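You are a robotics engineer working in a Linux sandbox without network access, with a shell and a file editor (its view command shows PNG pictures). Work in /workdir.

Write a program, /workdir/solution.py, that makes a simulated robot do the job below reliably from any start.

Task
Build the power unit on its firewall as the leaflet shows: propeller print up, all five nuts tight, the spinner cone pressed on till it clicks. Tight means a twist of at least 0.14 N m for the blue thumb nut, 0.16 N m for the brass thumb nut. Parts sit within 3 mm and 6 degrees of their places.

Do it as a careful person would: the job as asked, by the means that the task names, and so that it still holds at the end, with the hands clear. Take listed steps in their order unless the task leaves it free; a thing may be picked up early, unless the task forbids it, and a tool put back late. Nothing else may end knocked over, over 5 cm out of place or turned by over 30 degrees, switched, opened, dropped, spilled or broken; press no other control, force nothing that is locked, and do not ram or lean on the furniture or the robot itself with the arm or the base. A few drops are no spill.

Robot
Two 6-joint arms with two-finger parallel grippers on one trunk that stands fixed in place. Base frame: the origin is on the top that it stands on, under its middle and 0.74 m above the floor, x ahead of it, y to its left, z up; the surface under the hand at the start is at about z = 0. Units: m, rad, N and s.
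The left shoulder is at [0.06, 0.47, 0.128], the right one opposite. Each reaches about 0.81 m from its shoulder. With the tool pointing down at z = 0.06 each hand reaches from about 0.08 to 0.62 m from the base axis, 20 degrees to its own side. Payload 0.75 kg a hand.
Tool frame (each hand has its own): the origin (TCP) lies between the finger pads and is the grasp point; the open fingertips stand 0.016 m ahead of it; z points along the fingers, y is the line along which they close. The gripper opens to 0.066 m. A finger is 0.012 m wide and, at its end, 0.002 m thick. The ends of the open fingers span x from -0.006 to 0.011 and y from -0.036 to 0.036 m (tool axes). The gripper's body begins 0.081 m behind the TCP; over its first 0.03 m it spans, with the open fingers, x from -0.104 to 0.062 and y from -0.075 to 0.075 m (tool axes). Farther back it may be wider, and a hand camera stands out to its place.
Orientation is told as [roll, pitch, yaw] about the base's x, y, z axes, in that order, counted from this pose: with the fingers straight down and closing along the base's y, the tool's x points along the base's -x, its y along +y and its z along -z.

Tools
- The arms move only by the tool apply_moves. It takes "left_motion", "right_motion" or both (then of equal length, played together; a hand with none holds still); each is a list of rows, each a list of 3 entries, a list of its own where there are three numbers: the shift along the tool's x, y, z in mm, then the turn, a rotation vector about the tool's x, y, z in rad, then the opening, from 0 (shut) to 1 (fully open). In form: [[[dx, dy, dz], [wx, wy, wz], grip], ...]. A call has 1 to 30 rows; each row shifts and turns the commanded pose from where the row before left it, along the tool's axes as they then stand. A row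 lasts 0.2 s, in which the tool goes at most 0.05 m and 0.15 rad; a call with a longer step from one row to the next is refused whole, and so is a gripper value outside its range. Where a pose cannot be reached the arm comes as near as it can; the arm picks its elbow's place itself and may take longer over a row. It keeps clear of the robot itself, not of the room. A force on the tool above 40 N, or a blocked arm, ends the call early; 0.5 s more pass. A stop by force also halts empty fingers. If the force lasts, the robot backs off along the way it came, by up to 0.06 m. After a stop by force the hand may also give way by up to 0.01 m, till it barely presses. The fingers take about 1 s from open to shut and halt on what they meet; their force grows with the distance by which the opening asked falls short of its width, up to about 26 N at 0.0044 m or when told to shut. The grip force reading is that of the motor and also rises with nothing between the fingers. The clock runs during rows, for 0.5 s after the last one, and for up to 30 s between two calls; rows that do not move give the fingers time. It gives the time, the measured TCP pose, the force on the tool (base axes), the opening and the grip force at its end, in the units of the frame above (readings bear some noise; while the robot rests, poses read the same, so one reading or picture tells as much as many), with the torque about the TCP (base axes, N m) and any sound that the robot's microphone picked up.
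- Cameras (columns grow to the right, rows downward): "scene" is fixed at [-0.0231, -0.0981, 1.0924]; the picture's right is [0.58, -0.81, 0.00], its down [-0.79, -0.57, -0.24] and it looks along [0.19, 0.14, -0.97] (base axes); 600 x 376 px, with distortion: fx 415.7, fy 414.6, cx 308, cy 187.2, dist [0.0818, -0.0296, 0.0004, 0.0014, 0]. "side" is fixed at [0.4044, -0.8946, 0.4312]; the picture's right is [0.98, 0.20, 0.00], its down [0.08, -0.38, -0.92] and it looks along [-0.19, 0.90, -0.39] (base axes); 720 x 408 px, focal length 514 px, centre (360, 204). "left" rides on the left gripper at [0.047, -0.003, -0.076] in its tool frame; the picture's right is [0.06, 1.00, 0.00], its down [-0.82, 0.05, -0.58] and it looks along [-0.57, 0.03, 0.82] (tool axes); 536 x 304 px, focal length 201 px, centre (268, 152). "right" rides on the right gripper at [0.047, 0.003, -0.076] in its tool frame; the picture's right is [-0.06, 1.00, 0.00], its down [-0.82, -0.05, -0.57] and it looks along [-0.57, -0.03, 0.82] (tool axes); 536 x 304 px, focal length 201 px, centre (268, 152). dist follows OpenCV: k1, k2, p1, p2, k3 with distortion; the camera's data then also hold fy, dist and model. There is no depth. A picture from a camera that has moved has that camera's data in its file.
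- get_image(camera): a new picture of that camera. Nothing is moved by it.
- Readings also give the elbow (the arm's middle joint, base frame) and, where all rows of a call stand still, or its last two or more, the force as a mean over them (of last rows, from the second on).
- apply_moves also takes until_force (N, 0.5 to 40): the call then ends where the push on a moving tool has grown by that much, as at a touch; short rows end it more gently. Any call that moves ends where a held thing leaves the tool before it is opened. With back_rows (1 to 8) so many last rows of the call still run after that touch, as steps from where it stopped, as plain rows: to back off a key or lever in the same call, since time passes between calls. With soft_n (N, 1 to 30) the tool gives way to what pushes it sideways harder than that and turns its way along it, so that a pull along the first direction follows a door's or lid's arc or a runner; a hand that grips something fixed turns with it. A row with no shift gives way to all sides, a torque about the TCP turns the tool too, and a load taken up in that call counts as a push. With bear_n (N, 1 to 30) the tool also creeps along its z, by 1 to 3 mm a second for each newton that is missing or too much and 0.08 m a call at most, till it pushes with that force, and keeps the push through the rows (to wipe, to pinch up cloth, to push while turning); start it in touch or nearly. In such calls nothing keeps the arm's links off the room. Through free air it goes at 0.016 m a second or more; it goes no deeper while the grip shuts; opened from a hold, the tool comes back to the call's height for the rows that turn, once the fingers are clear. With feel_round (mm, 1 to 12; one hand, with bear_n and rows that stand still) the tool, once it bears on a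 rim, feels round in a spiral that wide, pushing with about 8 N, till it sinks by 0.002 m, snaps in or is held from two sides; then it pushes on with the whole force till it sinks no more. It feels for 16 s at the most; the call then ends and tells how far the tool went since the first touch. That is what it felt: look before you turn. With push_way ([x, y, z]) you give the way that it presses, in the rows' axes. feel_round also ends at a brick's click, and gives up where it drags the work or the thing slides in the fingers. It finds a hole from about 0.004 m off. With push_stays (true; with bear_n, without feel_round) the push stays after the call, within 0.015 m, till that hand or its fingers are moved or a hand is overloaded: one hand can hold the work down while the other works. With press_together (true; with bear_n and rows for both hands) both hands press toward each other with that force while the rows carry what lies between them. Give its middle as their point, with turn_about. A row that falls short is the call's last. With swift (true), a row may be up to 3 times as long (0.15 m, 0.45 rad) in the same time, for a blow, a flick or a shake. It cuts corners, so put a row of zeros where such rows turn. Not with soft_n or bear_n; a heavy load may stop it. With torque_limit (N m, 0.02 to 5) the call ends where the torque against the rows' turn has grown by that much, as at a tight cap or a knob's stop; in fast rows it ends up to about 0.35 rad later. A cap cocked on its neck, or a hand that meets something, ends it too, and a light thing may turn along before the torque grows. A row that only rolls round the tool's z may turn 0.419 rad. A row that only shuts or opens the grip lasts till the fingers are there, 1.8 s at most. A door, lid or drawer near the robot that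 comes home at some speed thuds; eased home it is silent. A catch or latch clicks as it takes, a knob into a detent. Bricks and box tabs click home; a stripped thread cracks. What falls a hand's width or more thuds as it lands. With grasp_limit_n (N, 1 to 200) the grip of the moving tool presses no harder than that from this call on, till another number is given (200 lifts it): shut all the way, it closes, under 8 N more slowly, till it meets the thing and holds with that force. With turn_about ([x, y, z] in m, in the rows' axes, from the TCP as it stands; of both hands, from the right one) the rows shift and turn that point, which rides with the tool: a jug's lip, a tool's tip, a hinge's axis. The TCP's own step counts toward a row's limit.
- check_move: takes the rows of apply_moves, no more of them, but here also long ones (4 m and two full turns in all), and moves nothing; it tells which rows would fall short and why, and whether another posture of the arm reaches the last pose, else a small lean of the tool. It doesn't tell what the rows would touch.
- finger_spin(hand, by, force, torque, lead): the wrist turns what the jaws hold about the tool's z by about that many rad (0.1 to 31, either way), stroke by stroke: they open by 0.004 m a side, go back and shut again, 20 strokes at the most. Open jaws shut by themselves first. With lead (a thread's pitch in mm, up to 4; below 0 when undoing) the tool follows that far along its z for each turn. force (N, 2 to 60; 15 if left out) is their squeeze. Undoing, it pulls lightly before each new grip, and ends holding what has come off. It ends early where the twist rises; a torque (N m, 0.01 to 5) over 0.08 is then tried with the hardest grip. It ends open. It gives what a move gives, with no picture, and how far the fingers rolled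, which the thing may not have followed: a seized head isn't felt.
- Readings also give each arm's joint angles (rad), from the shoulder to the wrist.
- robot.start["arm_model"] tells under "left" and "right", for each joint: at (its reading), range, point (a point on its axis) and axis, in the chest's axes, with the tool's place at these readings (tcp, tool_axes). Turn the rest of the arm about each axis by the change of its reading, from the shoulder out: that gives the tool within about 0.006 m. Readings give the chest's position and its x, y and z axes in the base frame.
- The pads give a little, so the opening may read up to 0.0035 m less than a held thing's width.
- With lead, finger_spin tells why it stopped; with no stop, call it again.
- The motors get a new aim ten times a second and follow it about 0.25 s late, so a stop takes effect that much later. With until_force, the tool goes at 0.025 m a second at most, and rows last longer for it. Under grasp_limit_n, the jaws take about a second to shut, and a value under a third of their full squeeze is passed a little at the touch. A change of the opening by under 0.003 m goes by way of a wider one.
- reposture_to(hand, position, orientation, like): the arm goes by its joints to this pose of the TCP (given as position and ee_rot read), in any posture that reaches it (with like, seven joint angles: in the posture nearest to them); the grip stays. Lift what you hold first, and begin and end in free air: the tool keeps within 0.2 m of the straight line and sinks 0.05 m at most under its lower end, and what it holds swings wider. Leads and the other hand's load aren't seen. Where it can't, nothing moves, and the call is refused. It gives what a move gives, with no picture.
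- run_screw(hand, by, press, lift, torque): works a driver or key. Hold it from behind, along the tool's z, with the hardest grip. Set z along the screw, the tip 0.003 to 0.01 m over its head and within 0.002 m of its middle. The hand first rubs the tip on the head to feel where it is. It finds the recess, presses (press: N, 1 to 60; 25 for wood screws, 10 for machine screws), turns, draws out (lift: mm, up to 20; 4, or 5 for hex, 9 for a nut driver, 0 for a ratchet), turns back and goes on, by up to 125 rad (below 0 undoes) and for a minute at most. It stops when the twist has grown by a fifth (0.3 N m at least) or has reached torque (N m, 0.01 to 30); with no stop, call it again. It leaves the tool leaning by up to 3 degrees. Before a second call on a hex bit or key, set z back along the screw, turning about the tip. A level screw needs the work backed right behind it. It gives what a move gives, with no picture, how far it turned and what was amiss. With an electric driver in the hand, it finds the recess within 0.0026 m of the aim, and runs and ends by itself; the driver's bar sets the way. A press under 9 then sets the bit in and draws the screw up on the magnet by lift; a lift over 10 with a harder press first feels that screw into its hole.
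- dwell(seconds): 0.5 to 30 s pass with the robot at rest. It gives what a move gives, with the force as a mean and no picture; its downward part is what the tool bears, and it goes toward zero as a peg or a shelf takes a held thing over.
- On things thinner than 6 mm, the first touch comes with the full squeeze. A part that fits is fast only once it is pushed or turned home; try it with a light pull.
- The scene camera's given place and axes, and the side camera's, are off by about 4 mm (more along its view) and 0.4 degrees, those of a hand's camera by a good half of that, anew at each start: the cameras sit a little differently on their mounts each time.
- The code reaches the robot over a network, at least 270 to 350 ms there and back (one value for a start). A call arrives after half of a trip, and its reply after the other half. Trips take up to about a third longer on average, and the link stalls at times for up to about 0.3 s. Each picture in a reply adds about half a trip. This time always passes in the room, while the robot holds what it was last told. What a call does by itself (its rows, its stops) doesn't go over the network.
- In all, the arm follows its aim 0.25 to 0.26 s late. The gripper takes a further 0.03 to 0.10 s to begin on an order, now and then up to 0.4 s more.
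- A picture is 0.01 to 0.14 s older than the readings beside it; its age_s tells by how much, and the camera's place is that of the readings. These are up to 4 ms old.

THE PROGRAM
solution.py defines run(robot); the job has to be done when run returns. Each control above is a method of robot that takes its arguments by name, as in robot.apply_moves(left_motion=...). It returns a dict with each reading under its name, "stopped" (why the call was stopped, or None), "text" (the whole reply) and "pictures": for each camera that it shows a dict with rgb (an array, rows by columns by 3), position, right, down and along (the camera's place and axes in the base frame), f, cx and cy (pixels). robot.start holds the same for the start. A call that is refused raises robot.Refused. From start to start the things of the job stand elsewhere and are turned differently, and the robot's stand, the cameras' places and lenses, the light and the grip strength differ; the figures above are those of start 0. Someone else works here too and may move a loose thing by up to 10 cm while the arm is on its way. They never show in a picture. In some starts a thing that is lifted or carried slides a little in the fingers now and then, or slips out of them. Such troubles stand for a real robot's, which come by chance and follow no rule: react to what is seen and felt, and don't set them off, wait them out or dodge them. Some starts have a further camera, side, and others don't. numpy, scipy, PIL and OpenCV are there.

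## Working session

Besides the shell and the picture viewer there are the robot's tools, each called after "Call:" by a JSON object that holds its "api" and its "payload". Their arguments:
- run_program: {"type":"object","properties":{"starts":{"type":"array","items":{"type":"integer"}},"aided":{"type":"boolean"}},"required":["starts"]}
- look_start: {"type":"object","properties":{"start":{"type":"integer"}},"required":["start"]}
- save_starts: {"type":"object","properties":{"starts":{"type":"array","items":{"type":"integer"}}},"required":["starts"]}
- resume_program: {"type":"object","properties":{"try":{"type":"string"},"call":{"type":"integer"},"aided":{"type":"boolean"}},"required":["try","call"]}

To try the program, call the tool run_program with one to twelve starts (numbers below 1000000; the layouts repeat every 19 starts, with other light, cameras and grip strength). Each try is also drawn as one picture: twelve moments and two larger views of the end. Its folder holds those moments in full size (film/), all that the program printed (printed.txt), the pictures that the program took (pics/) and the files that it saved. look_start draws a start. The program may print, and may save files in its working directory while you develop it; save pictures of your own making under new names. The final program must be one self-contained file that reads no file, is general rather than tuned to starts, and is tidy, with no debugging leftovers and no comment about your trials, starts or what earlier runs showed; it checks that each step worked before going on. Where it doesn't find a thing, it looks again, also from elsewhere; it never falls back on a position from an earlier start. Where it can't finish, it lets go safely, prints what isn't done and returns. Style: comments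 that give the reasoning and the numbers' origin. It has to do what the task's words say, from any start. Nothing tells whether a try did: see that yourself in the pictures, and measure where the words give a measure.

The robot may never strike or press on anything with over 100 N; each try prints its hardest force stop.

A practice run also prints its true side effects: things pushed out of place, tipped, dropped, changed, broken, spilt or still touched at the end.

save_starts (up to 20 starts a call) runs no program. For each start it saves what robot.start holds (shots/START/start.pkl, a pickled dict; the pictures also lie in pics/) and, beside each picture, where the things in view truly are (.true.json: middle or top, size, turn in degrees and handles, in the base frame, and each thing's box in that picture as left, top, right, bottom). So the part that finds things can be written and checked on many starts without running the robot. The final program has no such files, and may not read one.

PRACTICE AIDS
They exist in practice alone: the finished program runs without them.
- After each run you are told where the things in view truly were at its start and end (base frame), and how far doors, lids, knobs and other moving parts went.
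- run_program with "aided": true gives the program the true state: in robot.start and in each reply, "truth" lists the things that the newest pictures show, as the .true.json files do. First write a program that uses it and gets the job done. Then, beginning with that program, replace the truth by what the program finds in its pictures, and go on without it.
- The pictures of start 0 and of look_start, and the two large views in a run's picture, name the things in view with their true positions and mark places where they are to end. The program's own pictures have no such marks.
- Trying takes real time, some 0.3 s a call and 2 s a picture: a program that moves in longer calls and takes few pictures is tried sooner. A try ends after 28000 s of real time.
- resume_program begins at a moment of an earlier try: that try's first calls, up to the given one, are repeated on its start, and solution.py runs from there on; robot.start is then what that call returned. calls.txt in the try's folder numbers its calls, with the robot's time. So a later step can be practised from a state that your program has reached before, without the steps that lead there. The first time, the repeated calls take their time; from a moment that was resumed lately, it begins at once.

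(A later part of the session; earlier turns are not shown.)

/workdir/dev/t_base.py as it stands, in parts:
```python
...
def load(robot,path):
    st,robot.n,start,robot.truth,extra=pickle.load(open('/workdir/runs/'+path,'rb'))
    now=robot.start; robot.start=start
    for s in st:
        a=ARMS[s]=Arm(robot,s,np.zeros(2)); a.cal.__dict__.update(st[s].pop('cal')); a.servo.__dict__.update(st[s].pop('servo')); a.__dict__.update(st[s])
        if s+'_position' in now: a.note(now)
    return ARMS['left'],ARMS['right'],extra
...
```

Call:
{"api": "run_program", "payload": {"starts": [245,246,248,249,250,251,253,256,257,260,262,271], "aided": false}}

```text
start 245: the program ran to its end; ended at 1604 s after 849 calls; force stops 0; side effects: none; picture: runs/033_start245/film.png
truly, at the start (base frame, m): motor spacer middle [0.344, 0.313, 0.025], turned 8.0 degrees; motor spacer middle [0.501, 0.296, 0.025], turned 165.0 degrees; motor spacer middle [0.237, -0.037, 0.025], turned 93.0 degrees; motor spacer middle [0.359, -0.222, 0.025], turned 137.0 degrees; electric motor middle [0.252, 0.344, 0.051], turned 2.0 degrees; spinner backplate middle [0.267, -0.21, 0.024], turned -90.0 degrees; wooden propeller middle [0.447, -0.32, 0.028], turned -84.0 degrees; propeller washer middle [0.267, -0.295, 0.024], turned -90.0 degrees; blue thumb nut middle [0.269, 0.019, 0.018], turned -39.0 degrees; blue thumb nut middle [0.287, 0.135, 0.018], turned 54.0 degrees; blue thumb nut middle [0.227, 0.227, 0.018], turned -137.0 degrees; blue thumb nut middle [0.248, 0.096, 0.018], turned 85.0 degrees; brass thumb nut middle [0.219, -0.087, 0.018], turned 133.0 degrees; spinner cone middle [0.237, -0.457, 0.04], turned -73.0 degrees; firewall stand middle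 [0.377, -0.06, 0.044], turned -90.0 degrees; power unit project board middle [0.357, -0.06, 0.014], turned -90.0 degrees
truly, at the end (base frame, m): motor spacer middle [0.415, -0.023, 0.046], turned -76.0 degrees; motor spacer middle [0.34, -0.024, 0.046], turned 122.0 degrees; motor spacer middle [0.415, -0.097, 0.046], turned 72.0 degrees; motor spacer middle [0.34, -0.097, 0.046], turned 146.0 degrees; electric motor middle [0.377, -0.061, 0.098], turned 90.0 degrees; spinner backplate middle [0.377, -0.06, 0.105], turned -102.0 degrees; wooden propeller middle [0.377, -0.06, 0.112], turned -90.0 degrees; propeller washer middle [0.377, -0.06, 0.119], turned -74.0 degrees; blue thumb nut middle [0.34, -0.097, 0.069], turned -80.0 degrees; blue thumb nut middle [0.34, -0.023, 0.069], turned -21.0 degrees; blue thumb nut middle [0.414, -0.023, 0.069], turned 134.0 degrees; blue thumb nut middle [0.414, -0.097, 0.069], turned 27.0 degrees; brass thumb nut middle [0.377, -0.061, 0.127], turned 123.0 degrees; spinner cone middle [0.377, -0.06, 0.135], turned -87.0 degrees; firewall stand middle [0.377, -0.06, 0.044], turned -90.0 degrees; power unit project board middle [0.357, -0.06, 0.014], turned -90.0 degrees
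The power unit is built.

start 246: the program ran to its end; ended at 1664 s after 890 calls; force stops 0; side effects: none; picture: runs/033_start246/film.png
truly, at the start (base frame, m): motor spacer middle [0.182, -0.012, 0.013], turned -135.0 degrees; motor spacer middle [0.31, 0.144, 0.025], turned 100.0 degrees; motor spacer middle [0.193, -0.125, 0.025], turned 176.0 degrees; motor spacer middle [0.193, -0.224, 0.025], turned 176.0 degrees; electric motor middle [0.201, 0.061, 0.051], turned 175.0 degrees; spinner backplate middle [0.267, -0.21, 0.024], turned -90.0 degrees; wooden propeller middle [0.447, -0.32, 0.028], turned -84.0 degrees; propeller washer middle [0.267, -0.295, 0.024], turned -90.0 degrees; blue thumb nut middle [0.308, 0.069, 0.018], turned 30.0 degrees; blue thumb nut middle [0.47, 0.372, 0.018], turned -101.0 degrees; blue thumb nut middle [0.334, 0.336, 0.018], turned 138.0 degrees; blue thumb nut middle [0.384, 0.322, 0.018], turned -82.0 degrees; brass thumb nut middle [0.207, -0.337, 0.018], turned 178.0 degrees; spinner cone middle [0.302, -0.414, 0.04], turned 111.0 degrees; firewall stand middle [0.377, -0.06, 0.044], turned -90.0 degrees; power unit project board middle [0.357, -0.06, 0.014], turned -90.0 degrees
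truly, at the end (base frame, m): motor spacer middle [0.338, -0.024, 0.046], turned -78.0 degrees; motor spacer middle [0.413, -0.024, 0.046], turned 93.0 degrees; motor spacer middle [0.414, -0.098, 0.046], turned 150.0 degrees; motor spacer middle [0.34, -0.098, 0.046], turned 178.0 degrees; electric motor middle [0.376, -0.061, 0.098], turned -180.0 degrees; spinner backplate middle [0.376, -0.061, 0.105], turned -102.0 degrees; wooden propeller middle [0.377, -0.061, 0.112], turned -88.0 degrees; propeller washer middle [0.376, -0.061, 0.119], turned -72.0 degrees; blue thumb nut middle [0.339, -0.099, 0.069], turned -25.0 degrees; blue thumb nut middle [0.338, -0.025, 0.069], turned -176.0 degrees; blue thumb nut middle [0.412, -0.024, 0.069], turned -177.0 degrees; blue thumb nut middle [0.413, -0.098, 0.069], turned 165.0 degrees; brass thumb nut middle [0.376, -0.061, 0.127], turned 161.0 degrees; spinner cone middle [0.376, -0.061, 0.135], turned -88.0 degrees; firewall stand middle [0.376, -0.061, 0.044], turned -89.0 degrees; power unit project board middle [0.357, -0.06, 0.014], turned -90.0 degrees
the fingers don't hold the blue nut; trying again
The power unit is built.

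start 248: the program ran to its end; ended at 1777 s after 893 calls; force stops 0; side effects: none; picture: runs/033_start248/film.png
truly, at the start (base frame, m): motor spacer middle [0.167, 0.084, 0.013], turned -137.0 degrees; motor spacer middle [0.195, 0.402, 0.025], turned 95.0 degrees; motor spacer middle [0.519, 0.35, 0.025], turned -106.0 degrees; motor spacer middle [0.395, -0.143, 0.025], turned 50.0 degrees; electric motor middle [0.462, 0.259, 0.051], turned 163.0 degrees; spinner backplate middle [0.267, -0.11, 0.024], turned -90.0 degrees; wooden propeller middle [0.447, -0.22, 0.028], turned -84.0 degrees; propeller washer middle [0.267, -0.195, 0.024], turned -90.0 degrees; blue thumb nut middle [0.309, 0.296, 0.018], turned -145.0 degrees; blue thumb nut middle [0.491, 0.422, 0.018], turned 153.0 degrees; blue thumb nut middle [0.257, 0.21, 0.018], turned 113.0 degrees; blue thumb nut middle [0.248, 0.296, 0.018], turned -20.0 degrees; brass thumb nut middle [0.383, -0.399, 0.018], turned -74.0 degrees; spinner cone middle [0.167, -0.218, 0.028], turned -2.0 degrees; firewall stand middle [0.377, 0.04, 0.044], turned -90.0 degrees; power unit project board middle [0.357, 0.04, 0.014], turned -90.0 degrees
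truly, at the end (base frame, m): motor spacer middle [0.339, 0.002, 0.046], turned -120.0 degrees; motor spacer middle [0.414, 0.077, 0.046], turned -159.0 degrees; motor spacer middle [0.413, 0.003, 0.046], turned 48.0 degrees; electric motor middle [0.376, 0.04, 0.098], turned 180.0 degrees; spinner backplate middle [0.376, 0.04, 0.105], turned -75.0 degrees; wooden propeller middle [0.376, 0.04, 0.112], turned -91.0 degrees; propeller washer middle [0.376, 0.04, 0.119], turned -16.0 degrees; blue thumb nut middle [0.339, 0.003, 0.069], turned -160.0 degrees; blue thumb nut middle [0.34, 0.077, 0.069], turned 77.0 degrees; blue thumb nut middle [0.413, 0.002, 0.069], turned 120.0 degrees; blue thumb nut middle [0.414, 0.076, 0.069], turned -77.0 degrees; brass thumb nut middle [0.376, 0.04, 0.127], turned 60.0 degrees; spinner cone middle [0.376, 0.04, 0.135], turned -93.0 degrees; white signal plug middle [0.387, -0.742, 0.005], turned -90.0 degrees; white signal lead middle [0.28, -0.77, 0.002]; white signal plug middle [0.387, -0.798, 0.005], turned -90.0 degrees
the fingers have caught beside a blue nut; trying again
The power unit is built.

start 249: the program ran to its end; ended at 1705 s after 904 calls; force stops 0; side effects: none; picture: runs/033_start249/film.png
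truly, at the start (base frame, m): motor spacer middle [0.126, 0.198, 0.013], turned -66.0 degrees; motor spacer middle [0.204, 0.343, 0.025], turned 140.0 degrees; motor spacer middle [0.235, 0.134, 0.025], turned -46.0 degrees; motor spacer middle [0.45, 0.058, 0.025], turned 57.0 degrees; electric motor middle [0.143, -0.003, 0.051], turned -132.0 degrees; spinner backplate middle [0.217, -0.16, 0.024], turned -90.0 degrees; wooden propeller middle [0.397, -0.27, 0.028], turned -84.0 degrees; propeller washer middle [0.217, -0.245, 0.024], turned -90.0 degrees; blue thumb nut middle [0.43, 0.259, 0.018], turned 93.0 degrees; blue thumb nut middle [0.22, 0.27, 0.018], turned 136.0 degrees; blue thumb nut middle [0.274, 0.326, 0.018], turned -35.0 degrees; blue thumb nut middle [0.44, 0.0, 0.018], turned -51.0 degrees; brass thumb nut middle [0.284, -0.134, 0.018], turned 29.0 degrees; spinner cone middle [0.236, -0.458, 0.035], turned -7.0 degrees; firewall stand middle [0.327, -0.01, 0.044], turned -90.0 degrees; power unit project board middle [0.307, -0.01, 0.014], turned -90.0 degrees
truly, at the end (base frame, m): motor spacer middle [0.364, 0.027, 0.046], turned -114.0 degrees; motor spacer middle [0.289, 0.026, 0.046], turned 127.0 degrees; motor spacer middle [0.364, -0.047, 0.046], turned -46.0 degrees; motor spacer middle [0.289, -0.047, 0.046], turned 40.0 degrees; electric motor middle [0.326, -0.009, 0.098], turned -180.0 degrees; spinner backplate middle [0.326, -0.01, 0.105], turned -87.0 degrees; wooden propeller middle [0.326, -0.01, 0.112], turned -89.0 degrees; propeller washer middle [0.326, -0.01, 0.119], turned -83.0 degrees; blue thumb nut middle [0.363, -0.047, 0.069], turned 66.0 degrees; blue thumb nut middle [0.363, 0.027, 0.069], turned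 111.0 degrees; blue thumb nut middle [0.289, 0.027, 0.069], turned -82.0 degrees; blue thumb nut middle [0.289, -0.047, 0.069], turned -65.0 degrees; brass thumb nut middle [0.326, -0.009, 0.127], turned 52.0 degrees; spinner cone middle [0.326, -0.01, 0.135], turned 92.0 degrees; white signal plug middle [0.337, -0.792, 0.005], turned -90.0 degrees
The power unit is built.

start 250: the program ran to its end; ended at 1573 s after 829 calls; force stops 0; side effects: none; picture: runs/033_start250/film.png
truly, at the start (base frame, m): motor spacer middle [0.146, 0.159, 0.025], turned -66.0 degrees; motor spacer middle [0.297, 0.387, 0.025], turned -163.0 degrees; motor spacer middle [0.167, 0.265, 0.025], turned 176.0 degrees; motor spacer middle [0.428, 0.323, 0.025], turned -157.0 degrees; electric motor middle [0.177, -0.007, 0.051], turned 11.0 degrees; spinner backplate middle [0.217, -0.16, 0.024], turned -90.0 degrees; wooden propeller middle [0.397, -0.27, 0.028], turned -84.0 degrees; propeller washer middle [0.217, -0.245, 0.024], turned -90.0 degrees; blue thumb nut middle [0.356, 0.124, 0.018], turned -73.0 degrees; blue thumb nut middle [0.274, 0.184, 0.018], turned 8.0 degrees; blue thumb nut middle [0.232, 0.357, 0.018], turned -74.0 degrees; blue thumb nut middle [0.467, 0.175, 0.018], turned -70.0 degrees; brass thumb nut middle [0.262, -0.269, 0.018], turned 96.0 degrees; spinner cone middle [0.217, -0.426, 0.04], turned -127.0 degrees; firewall stand middle [0.327, -0.01, 0.044], turned -90.0 degrees; power unit project board middle [0.307, -0.01, 0.014], turned -90.0 degrees
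truly, at the end (base frame, m): motor spacer middle [0.29, -0.047, 0.046], turned -53.0 degrees; motor spacer middle [0.289, 0.028, 0.046], turned 146.0 degrees; motor spacer middle [0.364, 0.027, 0.046], turned 172.0 degrees; motor spacer middle [0.364, -0.047, 0.046], turned 153.0 degrees; electric motor middle [0.327, -0.01, 0.098], turned 0.0 degrees; spinner backplate middle [0.327, -0.01, 0.105], turned -86.0 degrees; wooden propeller middle [0.327, -0.009, 0.112], turned -90.0 degrees; propeller washer middle [0.327, -0.01, 0.119], turned -78.0 degrees; blue thumb nut middle [0.29, -0.047, 0.069], turned -114.0 degrees; blue thumb nut middle [0.364, 0.027, 0.069], turned 13.0 degrees; blue thumb nut middle [0.29, 0.027, 0.069], turned -130.0 degrees; brass thumb nut middle [0.327, -0.01, 0.127], turned 102.0 degrees; spinner cone middle [0.327, -0.01, 0.135], turned 89.0 degrees; white signal plug middle [0.337, -0.792, 0.005], turned -90.0 degrees; white signal lead middle [0.23, -0.82, 0.002]
The power unit is built.

start 251: the program ran to its end; ended at 1729 s after 872 calls; force stops 0; side effects: none; picture: runs/033_start251/film.png
truly, at the start (base frame, m): motor spacer middle [0.335, 0.271, 0.025], turned -128.0 degrees; motor spacer middle [0.265, 0.312, 0.025], turned -88.0 degrees; motor spacer middle [0.439, 0.342, 0.025], turned -146.0 degrees; motor spacer middle [0.184, 0.015, 0.025], turned -98.0 degrees; electric motor middle [0.341, 0.16, 0.051], turned -44.0 degrees; spinner backplate middle [0.217, -0.16, 0.024], turned -90.0 degrees; wooden propeller middle [0.397, -0.27, 0.028], turned -84.0 degrees; propeller washer middle [0.217, -0.245, 0.024], turned -90.0 degrees; blue thumb nut middle [0.133, 0.334, 0.009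], turned -15.0 degrees; blue thumb nut middle [0.459, 0.379, 0.018], turned -179.0 degrees; blue thumb nut middle [0.486, 0.443, 0.006], turned -56.0 degrees; blue thumb nut middle [0.357, 0.321, 0.018], turned 16.0 degrees; brass thumb nut middle [0.213, -0.4, 0.018], turned 12.0 degrees; spinner cone middle [0.324, -0.427, 0.04], turned -158.0 degrees; firewall stand middle [0.327, -0.01, 0.044], turned -90.0 degrees; power unit project board middle [0.307, -0.01, 0.014], turned -90.0 degrees
truly, at the end (base frame, m): motor spacer middle [0.364, -0.047, 0.046], turned -152.0 degrees; motor spacer middle [0.289, 0.027, 0.046], turned -112.0 degrees; motor spacer middle [0.364, 0.027, 0.046], turned 176.0 degrees; motor spacer middle [0.29, -0.047, 0.046], turned -114.0 degrees; electric motor middle [0.326, -0.01, 0.098], turned -90.0 degrees; spinner backplate middle [0.326, -0.01, 0.105], turned -101.0 degrees; wooden propeller middle [0.326, -0.01, 0.112], turned -90.0 degrees; propeller washer middle [0.326, -0.011, 0.119], turned -90.0 degrees; blue thumb nut middle [0.289, 0.027, 0.069], turned -31.0 degrees; blue thumb nut middle [0.363, -0.047, 0.069], turned 138.0 degrees; blue thumb nut middle [0.363, 0.027, 0.069], turned -158.0 degrees; blue thumb nut middle [0.289, -0.047, 0.069], turned -42.0 degrees; brass thumb nut middle [0.326, -0.01, 0.127], turned 34.0 degrees; spinner cone middle [0.326, -0.01, 0.135], turned -85.0 degrees
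The power unit is built.

start 253: the program ran to its end; ended at 1635 s after 846 calls; force stops 0; side effects: none; picture: runs/033_start253/film.png
truly, at the start (base frame, m): motor spacer middle [0.187, 0.283, 0.025], turned 142.0 degrees; motor spacer middle [0.279, 0.137, 0.025], turned 81.0 degrees; motor spacer middle [0.378, 0.443, 0.013], turned -123.0 degrees; motor spacer middle [0.157, 0.19, 0.025], turned 18.0 degrees; electric motor middle [0.114, 0.047, 0.047], turned -71.0 degrees; spinner backplate middle [0.217, -0.16, 0.024], turned -90.0 degrees; wooden propeller middle [0.397, -0.27, 0.028], turned -84.0 degrees; propeller washer middle [0.217, -0.245, 0.024], turned -90.0 degrees; blue thumb nut middle [0.277, 0.3, 0.018], turned 18.0 degrees; blue thumb nut middle [0.414, 0.297, 0.018], turned 82.0 degrees; blue thumb nut middle [0.432, 0.365, 0.018], turned -131.0 degrees; blue thumb nut middle [0.413, 0.439, 0.009], turned -151.0 degrees; brass thumb nut middle [0.168, -0.36, 0.018], turned 124.0 degrees; spinner cone middle [0.147, -0.221, 0.04], turned 1.0 degrees; firewall stand middle [0.327, -0.01, 0.044], turned -90.0 degrees; power unit project board middle [0.307, -0.01, 0.014], turned -90.0 degrees
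truly, at the end (base frame, m): motor spacer middle [0.364, 0.026, 0.046], turned 141.0 degrees; motor spacer middle [0.289, -0.048, 0.046], turned 70.0 degrees; motor spacer middle [0.29, 0.026, 0.046], turned -105.0 degrees; motor spacer middle [0.364, -0.049, 0.046], turned -75.0 degrees; electric motor middle [0.327, -0.01, 0.098], turned 0.0 degrees; spinner backplate middle [0.327, -0.01, 0.105], turned -90.0 degrees; wooden propeller middle [0.327, -0.01, 0.112], turned -90.0 degrees; propeller washer middle [0.328, -0.01, 0.119], turned -97.0 degrees; blue thumb nut middle [0.363, -0.048, 0.069], turned -155.0 degrees; blue thumb nut middle [0.289, -0.048, 0.069], turned -34.0 degrees; blue thumb nut middle [0.364, 0.026, 0.069], turned 159.0 degrees; blue thumb nut middle [0.29, 0.026, 0.069], turned -128.0 degrees; brass thumb nut middle [0.327, -0.01, 0.127], turned -143.0 degrees; spinner cone middle [0.327, -0.01, 0.135], turned 91.0 degrees
The power unit is built.

start 256: the program ran to its end; ended at 1849 s after 958 calls; force stops 0; side effects: none; picture: runs/033_start256/film.png
truly, at the start (base frame, m): motor spacer middle [0.518, 0.306, 0.025], turned -76.0 degrees; motor spacer middle [0.256, -0.007, 0.025], turned -64.0 degrees; motor spacer middle [0.441, 0.176, 0.025], turned -109.0 degrees; motor spacer middle [0.335, -0.178, 0.025], turned -143.0 degrees; electric motor middle [0.162, 0.053, 0.047], turned 124.0 degrees; spinner backplate middle [0.267, -0.21, 0.024], turned -90.0 degrees; wooden propeller middle [0.447, -0.32, 0.028], turned -84.0 degrees; propeller washer middle [0.267, -0.295, 0.024], turned -90.0 degrees; blue thumb nut middle [0.329, 0.348, 0.018], turned 142.0 degrees; blue thumb nut middle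 [0.511, 0.249, 0.018], turned 168.0 degrees; blue thumb nut middle [0.416, 0.329, 0.018], turned 50.0 degrees; blue thumb nut middle [0.381, 0.27, 0.018], turned 119.0 degrees; brass thumb nut middle [0.25, -0.055, 0.018], turned 80.0 degrees; spinner cone middle [0.265, -0.502, 0.035], turned -11.0 degrees; firewall stand middle [0.377, -0.06, 0.044], turned -90.0 degrees; power unit project board middle [0.357, -0.06, 0.014], turned -90.0 degrees
truly, at the end (base frame, m): motor spacer middle [0.413, -0.025, 0.046], turned -118.0 degrees; motor spacer middle [0.413, -0.099, 0.046], turned -78.0 degrees; motor spacer middle [0.338, -0.098, 0.046], turned -132.0 degrees; electric motor middle [0.376, -0.062, 0.098], turned 180.0 degrees; spinner backplate middle [0.376, -0.061, 0.105], turned -82.0 degrees; wooden propeller middle [0.376, -0.062, 0.112], turned -90.0 degrees; propeller washer middle [0.376, -0.061, 0.119], turned -75.0 degrees; blue thumb nut middle [0.412, -0.025, 0.069], turned -12.0 degrees; blue thumb nut middle [0.338, -0.099, 0.069], turned 112.0 degrees; blue thumb nut middle [0.338, -0.025, 0.069], turned -28.0 degrees; blue thumb nut middle [0.412, -0.099, 0.069], turned 9.0 degrees; brass thumb nut middle [0.376, -0.062, 0.127], turned 20.0 degrees; spinner cone middle [0.376, -0.061, 0.135], turned -91.0 degrees; firewall stand middle [0.375, -0.062, 0.044], turned -90.0 degrees; power unit project board middle [0.357, -0.06, 0.014], turned -90.0 degrees
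right arm: stopped in row 9 (right hand): the held thing left the tool; the commanded pose is now the measured one; trying again
The power unit is built.

start 257: the program ran to its end; ended at 1722 s after 872 calls; force stops 0; side effects: none; picture: runs/033_start257/film.png
truly, at the start (base frame, m): motor spacer middle [0.353, 0.41, 0.025], turned -95.0 degrees; motor spacer middle [0.455, 0.256, 0.025], turned 88.0 degrees; motor spacer middle [0.201, 0.385, 0.025], turned -32.0 degrees; electric motor middle [0.35, 0.313, 0.051], turned -83.0 degrees; spinner backplate middle [0.217, -0.11, 0.024], turned -90.0 degrees; wooden propeller middle [0.397, -0.22, 0.028], turned -84.0 degrees; propeller washer middle [0.217, -0.195, 0.024], turned -90.0 degrees; blue thumb nut middle [0.399, 0.478, 0.018], turned -41.0 degrees; blue thumb nut middle [0.143, 0.253, 0.018], turned -77.0 degrees; blue thumb nut middle [0.286, 0.211, 0.018], turned 37.0 degrees; blue thumb nut middle [0.485, 0.405, 0.01], turned -92.0 degrees; brass thumb nut middle [0.382, -0.461, 0.006], turned 137.0 degrees; spinner cone middle [0.001, -0.142, 0.019], turned -62.0 degrees; firewall stand middle [0.327, 0.04, 0.044], turned -90.0 degrees; power unit project board middle [0.307, 0.04, 0.014], turned -90.0 degrees; power unit leaflet middle [0.588, 0.055, 0.133], turned -90.0 degrees
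truly, at the end (base frame, m): motor spacer middle [0.364, 0.077, 0.046], turned -148.0 degrees; motor spacer middle [0.364, 0.003, 0.046], turned 77.0 degrees; electric motor middle [0.326, 0.04, 0.098], turned -90.0 degrees; spinner backplate middle [0.327, 0.04, 0.105], turned -105.0 degrees; wooden propeller middle [0.326, 0.039, 0.112], turned -90.0 degrees; propeller washer middle [0.326, 0.04, 0.119], turned -91.0 degrees; blue thumb nut middle [0.29, 0.077, 0.069], turned -132.0 degrees; blue thumb nut middle [0.29, 0.003, 0.069], turned -120.0 degrees; blue thumb nut middle [0.364, 0.003, 0.069], turned 3.0 degrees; blue thumb nut middle [0.364, 0.077, 0.069], turned 25.0 degrees; brass thumb nut middle [0.326, 0.04, 0.127], turned -172.0 degrees; spinner cone middle [0.327, 0.04, 0.135], turned -90.0 degrees; white signal plug middle [0.337, -0.742, 0.005], turned -90.0 degrees; white signal lead middle [0.23, -0.77, 0.002]; white signal plug middle [0.337, -0.798, 0.005], turned -90.0 degrees; firewall stand middle [0.327, 0.04, 0.044], turned -90.0 degrees
the fingers don't hold the blue nut; trying again
The power unit is built.

start 260: the program ran to its end; ended at 1658 s after 846 calls; force stops 0; side effects: none; picture: runs/033_start260/film.png
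truly, at the start (base frame, m): motor spacer middle [0.211, 0.231, 0.025], turned 46.0 degrees; motor spacer middle [0.405, 0.318, 0.025], turned -166.0 degrees; motor spacer middle [0.52, 0.326, 0.025], turned -96.0 degrees; motor spacer middle [0.377, -0.059, 0.025], turned 95.0 degrees; electric motor middle [0.271, 0.498, 0.051], turned 37.0 degrees; spinner backplate middle [0.267, -0.06, 0.024], turned -90.0 degrees; wooden propeller middle [0.447, -0.17, 0.028], turned -84.0 degrees; propeller washer middle [0.267, -0.145, 0.024], turned -90.0 degrees; blue thumb nut middle [0.183, 0.189, 0.009], turned -86.0 degrees; blue thumb nut middle [0.485, 0.223, 0.018], turned -153.0 degrees; blue thumb nut middle [0.417, 0.404, 0.018], turned -4.0 degrees; blue thumb nut middle [0.532, 0.414, 0.009], turned -168.0 degrees; brass thumb nut middle [0.362, -0.167, 0.018], turned 129.0 degrees; spinner cone middle [0.067, -0.068, 0.019], turned -4.0 degrees; firewall stand middle [0.377, 0.09, 0.044], turned -90.0 degrees; power unit project board middle [0.357, 0.09, 0.014], turned -90.0 degrees
truly, at the end (base frame, m): motor spacer middle [0.34, 0.053, 0.046], turned 49.0 degrees; motor spacer middle [0.339, 0.128, 0.046], turned 161.0 degrees; motor spacer middle [0.414, 0.127, 0.046], turned 24.0 degrees; motor spacer middle [0.414, 0.053, 0.046], turned 91.0 degrees; electric motor middle [0.376, 0.091, 0.098], turned -1.0 degrees; spinner backplate middle [0.376, 0.09, 0.105], turned -75.0 degrees; wooden propeller middle [0.377, 0.09, 0.112], turned -90.0 degrees; propeller washer middle [0.375, 0.091, 0.119], turned -113.0 degrees; blue thumb nut middle [0.339, 0.054, 0.069], turned 55.0 degrees; blue thumb nut middle [0.413, 0.054, 0.069], turned 108.0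 degrees; blue thumb nut middle [0.339, 0.128, 0.069], turned -130.0 degrees; blue thumb nut middle [0.413, 0.128, 0.069], turned 66.0 degrees; brass thumb nut middle [0.376, 0.091, 0.127], turned -168.0 degrees; spinner cone middle [0.376, 0.09, 0.135], turned -91.0 degrees; white signal plug middle [0.387, -0.692, 0.005], turned -90.0 degrees; white signal lead middle [0.281, -0.72, 0.002]
The power unit is built.

start 262: the program ran to its end; ended at 1932 s after 1013 calls; force stops 0; side effects: none; picture: runs/033_start262/film.png
truly, at the start (base frame, m): motor spacer middle [0.173, 0.214, 0.006], turned 90.0 degrees; motor spacer middle [0.184, 0.353, 0.013], turned -46.0 degrees; motor spacer middle [0.244, 0.382, 0.025], turned -101.0 degrees; motor spacer middle [0.52, 0.124, 0.025], turned -152.0 degrees; electric motor middle [0.479, 0.238, 0.051], turned 7.0 degrees; spinner backplate middle [0.267, -0.06, 0.024], turned -90.0 degrees; wooden propeller middle [0.447, -0.17, 0.028], turned -84.0 degrees; propeller washer middle [0.267, -0.145, 0.024], turned -90.0 degrees; blue thumb nut middle [0.231, 0.419, 0.018], turned 156.0 degrees; blue thumb nut middle [0.307, 0.281, 0.018], turned 94.0 degrees; blue thumb nut middle [0.472, 0.104, 0.018], turned 96.0 degrees; blue thumb nut middle [0.406, 0.371, 0.018], turned -43.0 degrees; brass thumb nut middle [0.352, -0.044, 0.018], turned -176.0 degrees; spinner cone middle [0.362, -0.156, 0.04], turned 168.0 degrees; firewall stand middle [0.377, 0.09, 0.044], turned -90.0 degrees; power unit project board middle [0.357, 0.09, 0.014], turned -90.0 degrees
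truly, at the end (base frame, m): motor spacer middle [0.34, 0.053, 0.046], turned 149.0 degrees; motor spacer middle [0.415, 0.127, 0.046], turned -25.0 degrees; motor spacer middle [0.34, 0.128, 0.046], turned -139.0 degrees; motor spacer middle [0.414, 0.054, 0.046], turned 178.0 degrees; electric motor middle [0.377, 0.09, 0.098], turned 0.0 degrees; spinner backplate middle [0.377, 0.09, 0.105], turned -72.0 degrees; wooden propeller middle [0.378, 0.09, 0.112], turned -88.0 degrees; propeller washer middle [0.378, 0.09, 0.119], turned -77.0 degrees; blue thumb nut middle [0.34, 0.127, 0.069], turned 83.0 degrees; blue thumb nut middle [0.34, 0.053, 0.069], turned 75.0 degrees; blue thumb nut middle [0.414, 0.053, 0.069], turned 47.0 degrees; blue thumb nut middle [0.414, 0.127, 0.069], turned -94.0 degrees; brass thumb nut middle [0.377, 0.09, 0.127], turned 126.0 degrees; spinner cone middle [0.377, 0.09, 0.135], turned 91.0 degrees; white signal plug middle [0.387, -0.692, 0.005], turned -90.0 degrees; white signal lead middle [0.28, -0.72, 0.002]
The power unit is built.

start 271: the program ran to its end; ended at 1591 s after 846 calls; force stops 0; side effects: none; picture: runs/033_start271/film.png
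truly, at the start (base frame, m): motor spacer middle [0.433, 0.403, 0.007], turned 180.0 degrees; motor spacer middle [0.257, -0.104, 0.025], turned -163.0 degrees; motor spacer middle [0.178, -0.119, 0.006], turned 90.0 degrees; motor spacer middle [0.201, 0.054, 0.025], turned -71.0 degrees; electric motor middle [0.382, 0.151, 0.051], turned 133.0 degrees; spinner backplate middle [0.267, -0.21, 0.024], turned -90.0 degrees; wooden propeller middle [0.447, -0.32, 0.028], turned -84.0 degrees; propeller washer middle [0.267, -0.295, 0.024], turned -90.0 degrees; blue thumb nut middle [0.195, 0.146, 0.018], turned -119.0 degrees; blue thumb nut middle [0.26, -0.069, 0.018], turned -141.0 degrees; blue thumb nut middle [0.511, 0.274, 0.018], turned -19.0 degrees; blue thumb nut middle [0.303, 0.051, 0.018], turned -108.0 degrees; brass thumb nut middle [0.322, -0.39, 0.018], turned -31.0 degrees; spinner cone middle [0.045, -0.302, 0.019], turned -35.0 degrees; firewall stand middle [0.377, -0.06, 0.044], turned -90.0 degrees; power unit project board middle [0.357, -0.06, 0.014], turned -90.0 degrees
truly, at the end (base frame, m): motor spacer middle [0.414, -0.098, 0.046], turned -176.0 degrees; motor spacer middle [0.339, -0.098, 0.046], turned 138.0 degrees; motor spacer middle [0.34, -0.023, 0.046], turned -83.0 degrees; electric motor middle [0.377, -0.06, 0.098], turned 180.0 degrees; spinner backplate middle [0.376, -0.061, 0.105], turned -88.0 degrees; wooden propeller middle [0.376, -0.061, 0.112], turned -91.0 degrees; propeller washer middle [0.376, -0.061, 0.119], turned -79.0 degrees; blue thumb nut middle [0.34, -0.023, 0.069], turned -132.0 degrees; blue thumb nut middle [0.339, -0.097, 0.069], turned 173.0 degrees; blue thumb nut middle [0.414, -0.024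, 0.069], turned -72.0 degrees; blue thumb nut middle [0.413, -0.098, 0.069], turned -161.0 degrees; brass thumb nut middle [0.377, -0.06, 0.127], turned 21.0 degrees; spinner cone middle [0.376, -0.061, 0.135], turned 89.0 degrees; firewall stand middle [0.376, -0.06, 0.044], turned -90.0 degrees; power unit project board middle [0.357, -0.06, 0.014], turned -90.0 degrees
The power unit is built.
```

```bash
cd /workdir && cat > dev/u16.py <<'E'
import glob,os,json,cv2,numpy as np,sys
rows=[]
for run,stand in (('033_start248',(0.377,0.04)),('033_start256',(0.377,-0.06)),('033_start257',(0.327,0.04)),('033_start271',(0.377,-0.06))):
    fs=sorted(glob.glob('/workdir/runs/%s/pics/*.png'%run),key=lambda f:int(os.path.basename(f).split('_')[0]))
    near=[]
    for f in fs[30:]:
        j=json.load(open(f[:-4]+'.json'))
        if np.hypot(*(np.array(j['position'][:2])-stand))<0.14: near.append(f)
    # the last views over the stand before the red motor shows large
    k=next(i for i,f in enumerate(near) if (lambda im:((im[...,2]>1.8*im[...,1])&(im[...,2]>70))[:,150:390].sum()>1500)(cv2.imread(f).astype(float)))
    ims=[]
    for f in near[k-2:k]+near[k+1:k+2]:
        im=cv2.imread(f); cv2.putText(im,run[4:]+' '+os.path.basename(f),(5,298),0,0.6,(0,255,255),2); ims.append(im)
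    rows.append(np.hstack(ims))
cv2.imwrite('/workdir/v/u1.png',np.vstack(rows))
E
python3 dev/u16.py
```

```text
(no output)
```

View /workdir/v/u1.png

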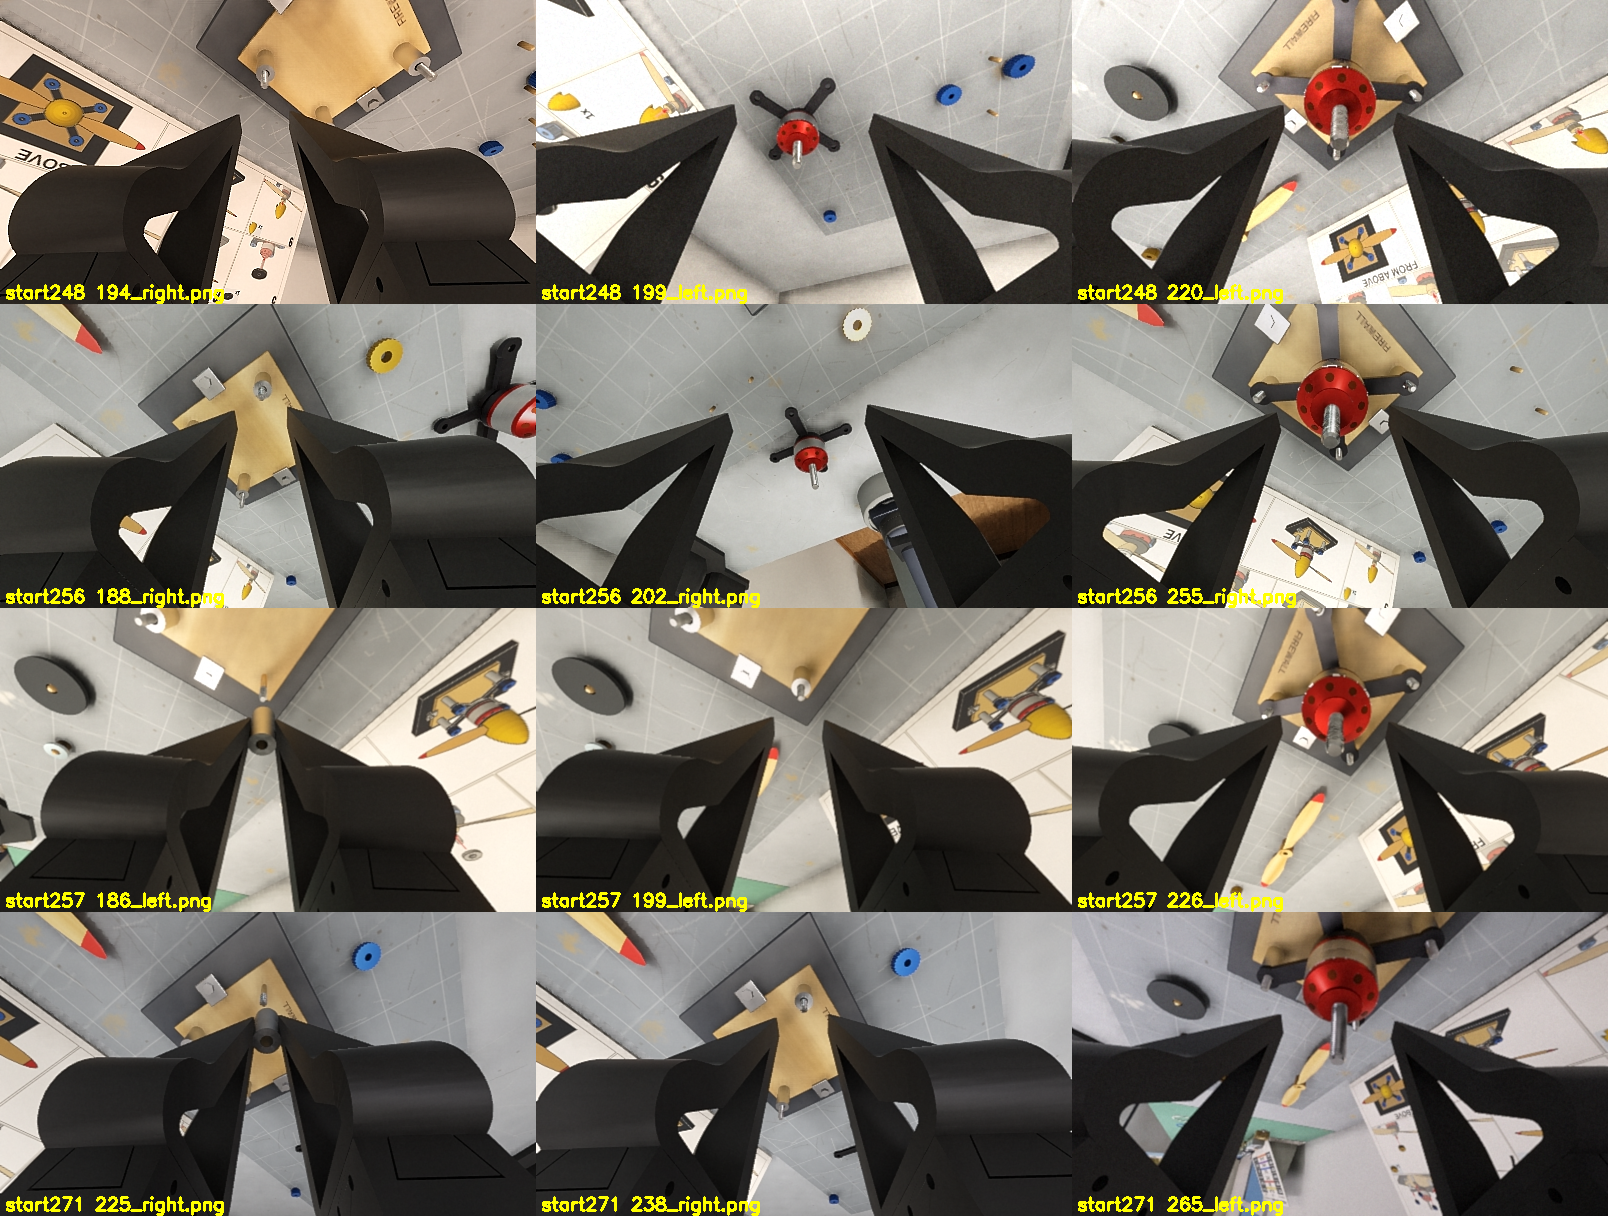

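Call:
{"api": "save_starts", "payload": {"starts": [251,256,245,248]}}

```text
shots/251: start.pkl, pics/000_scene.true.json, pics/000_right.true.json, pics/000_left.true.json, pics/000_side.true.json
shots/256: start.pkl, pics/000_scene.true.json, pics/000_right.true.json, pics/000_left.true.json, pics/000_side.true.json
shots/245: start.pkl, pics/000_scene.true.json, pics/000_right.true.json, pics/000_left.true.json, pics/000_side.true.json
shots/248: start.pkl, pics/000_scene.true.json, pics/000_right.true.json, pics/000_left.true.json, pics/000_side.true.json
```

```bash
cd /workdir && cmp solution.py sol_033.py && echo same && wc solution.py && ls && cat dev/un.py && cat dev/u14.py
```

```text
same
  2175  15030 114688 solution.py
dev
mont.py
pics
runs
shots
sol_021.py
sol_025.py
sol_026.py
sol_028.py
sol_033.py
solution.py
src
src_015
src_018
src_020
src_021
src_025
src_026
src_028
src_033
start0
v
# views of an unaided try, rebuilt from its pictures
from lv import *
import json,os
def rebuild(run,start,upto=None):
    st=pickle.load(open('/workdir/shots/%d/start.pkl'%start,'rb')); nxt=[None]
    class R:
        start=st
        @staticmethod
        def get_image(camera): return {'pictures':{camera:nxt[0]}}
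    c=Cell(R); V=[]
    for f in sorted(glob.glob('/workdir/runs/%s/pics/*.png'%run),key=lambda f:int(os.path.basename(f).split('_')[0]))[:upto]:
        n,side=os.path.basename(f)[:-4].split('_')
        if int(n)==0: continue
        pic=json.load(open(f[:-4]+'.json')); pic['rgb']=cv2.imread(f)[...,::-1]; nxt[0]=pic
        a=c.arms[side=='right']; M=camera_pose(pic)@inverse(a.cal.mount)
        out,sign=bearing(apply(M,WRIST)-a.chain.points[1]),a.chain.axes[0,2]
        a.q=a.chain.solve(M,np.array([sign*out,0.2,1.5,0,1.4,wrap(yaw_of(M)-out)*-sign])); a.opening=OPEN
        v=c.look(a); v.n=int(n); v.side=side; V.append(v)
        if len(V)==12: c.fixed=fixed_solids(c.arms)
    return st,c,V
from un import *
run,start=sys.argv[1],int(sys.argv[2])
st,c,V=rebuild(run,start)
pickle.dump((st,V[-70:],[a.cal.x for a in c.arms]),open('/workdir/v/u%d.pkl'%start,'wb'))
ims=[]
for v in V[-60:]:
    im=bgr(v)[20:220,168:368].copy(); t=apply(v.tool,PINCH); cv2.putText(im,'%d %s %.0f'%(v.n,v.side[0],np.arccos(-v.tool[2,2])/DEG),(2,12),0,0.45,(0,0,255),1); cv2.putText(im,'%d %d %d'%tuple(t/MM),(2,195),0,0.45,(0,255,255),1); ims.append(im)
cv2.imwrite('/workdir/v/u1.png',np.vstack([np.hstack(ims[i:i+10]) for i in range(0,len(ims),10)]))
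```

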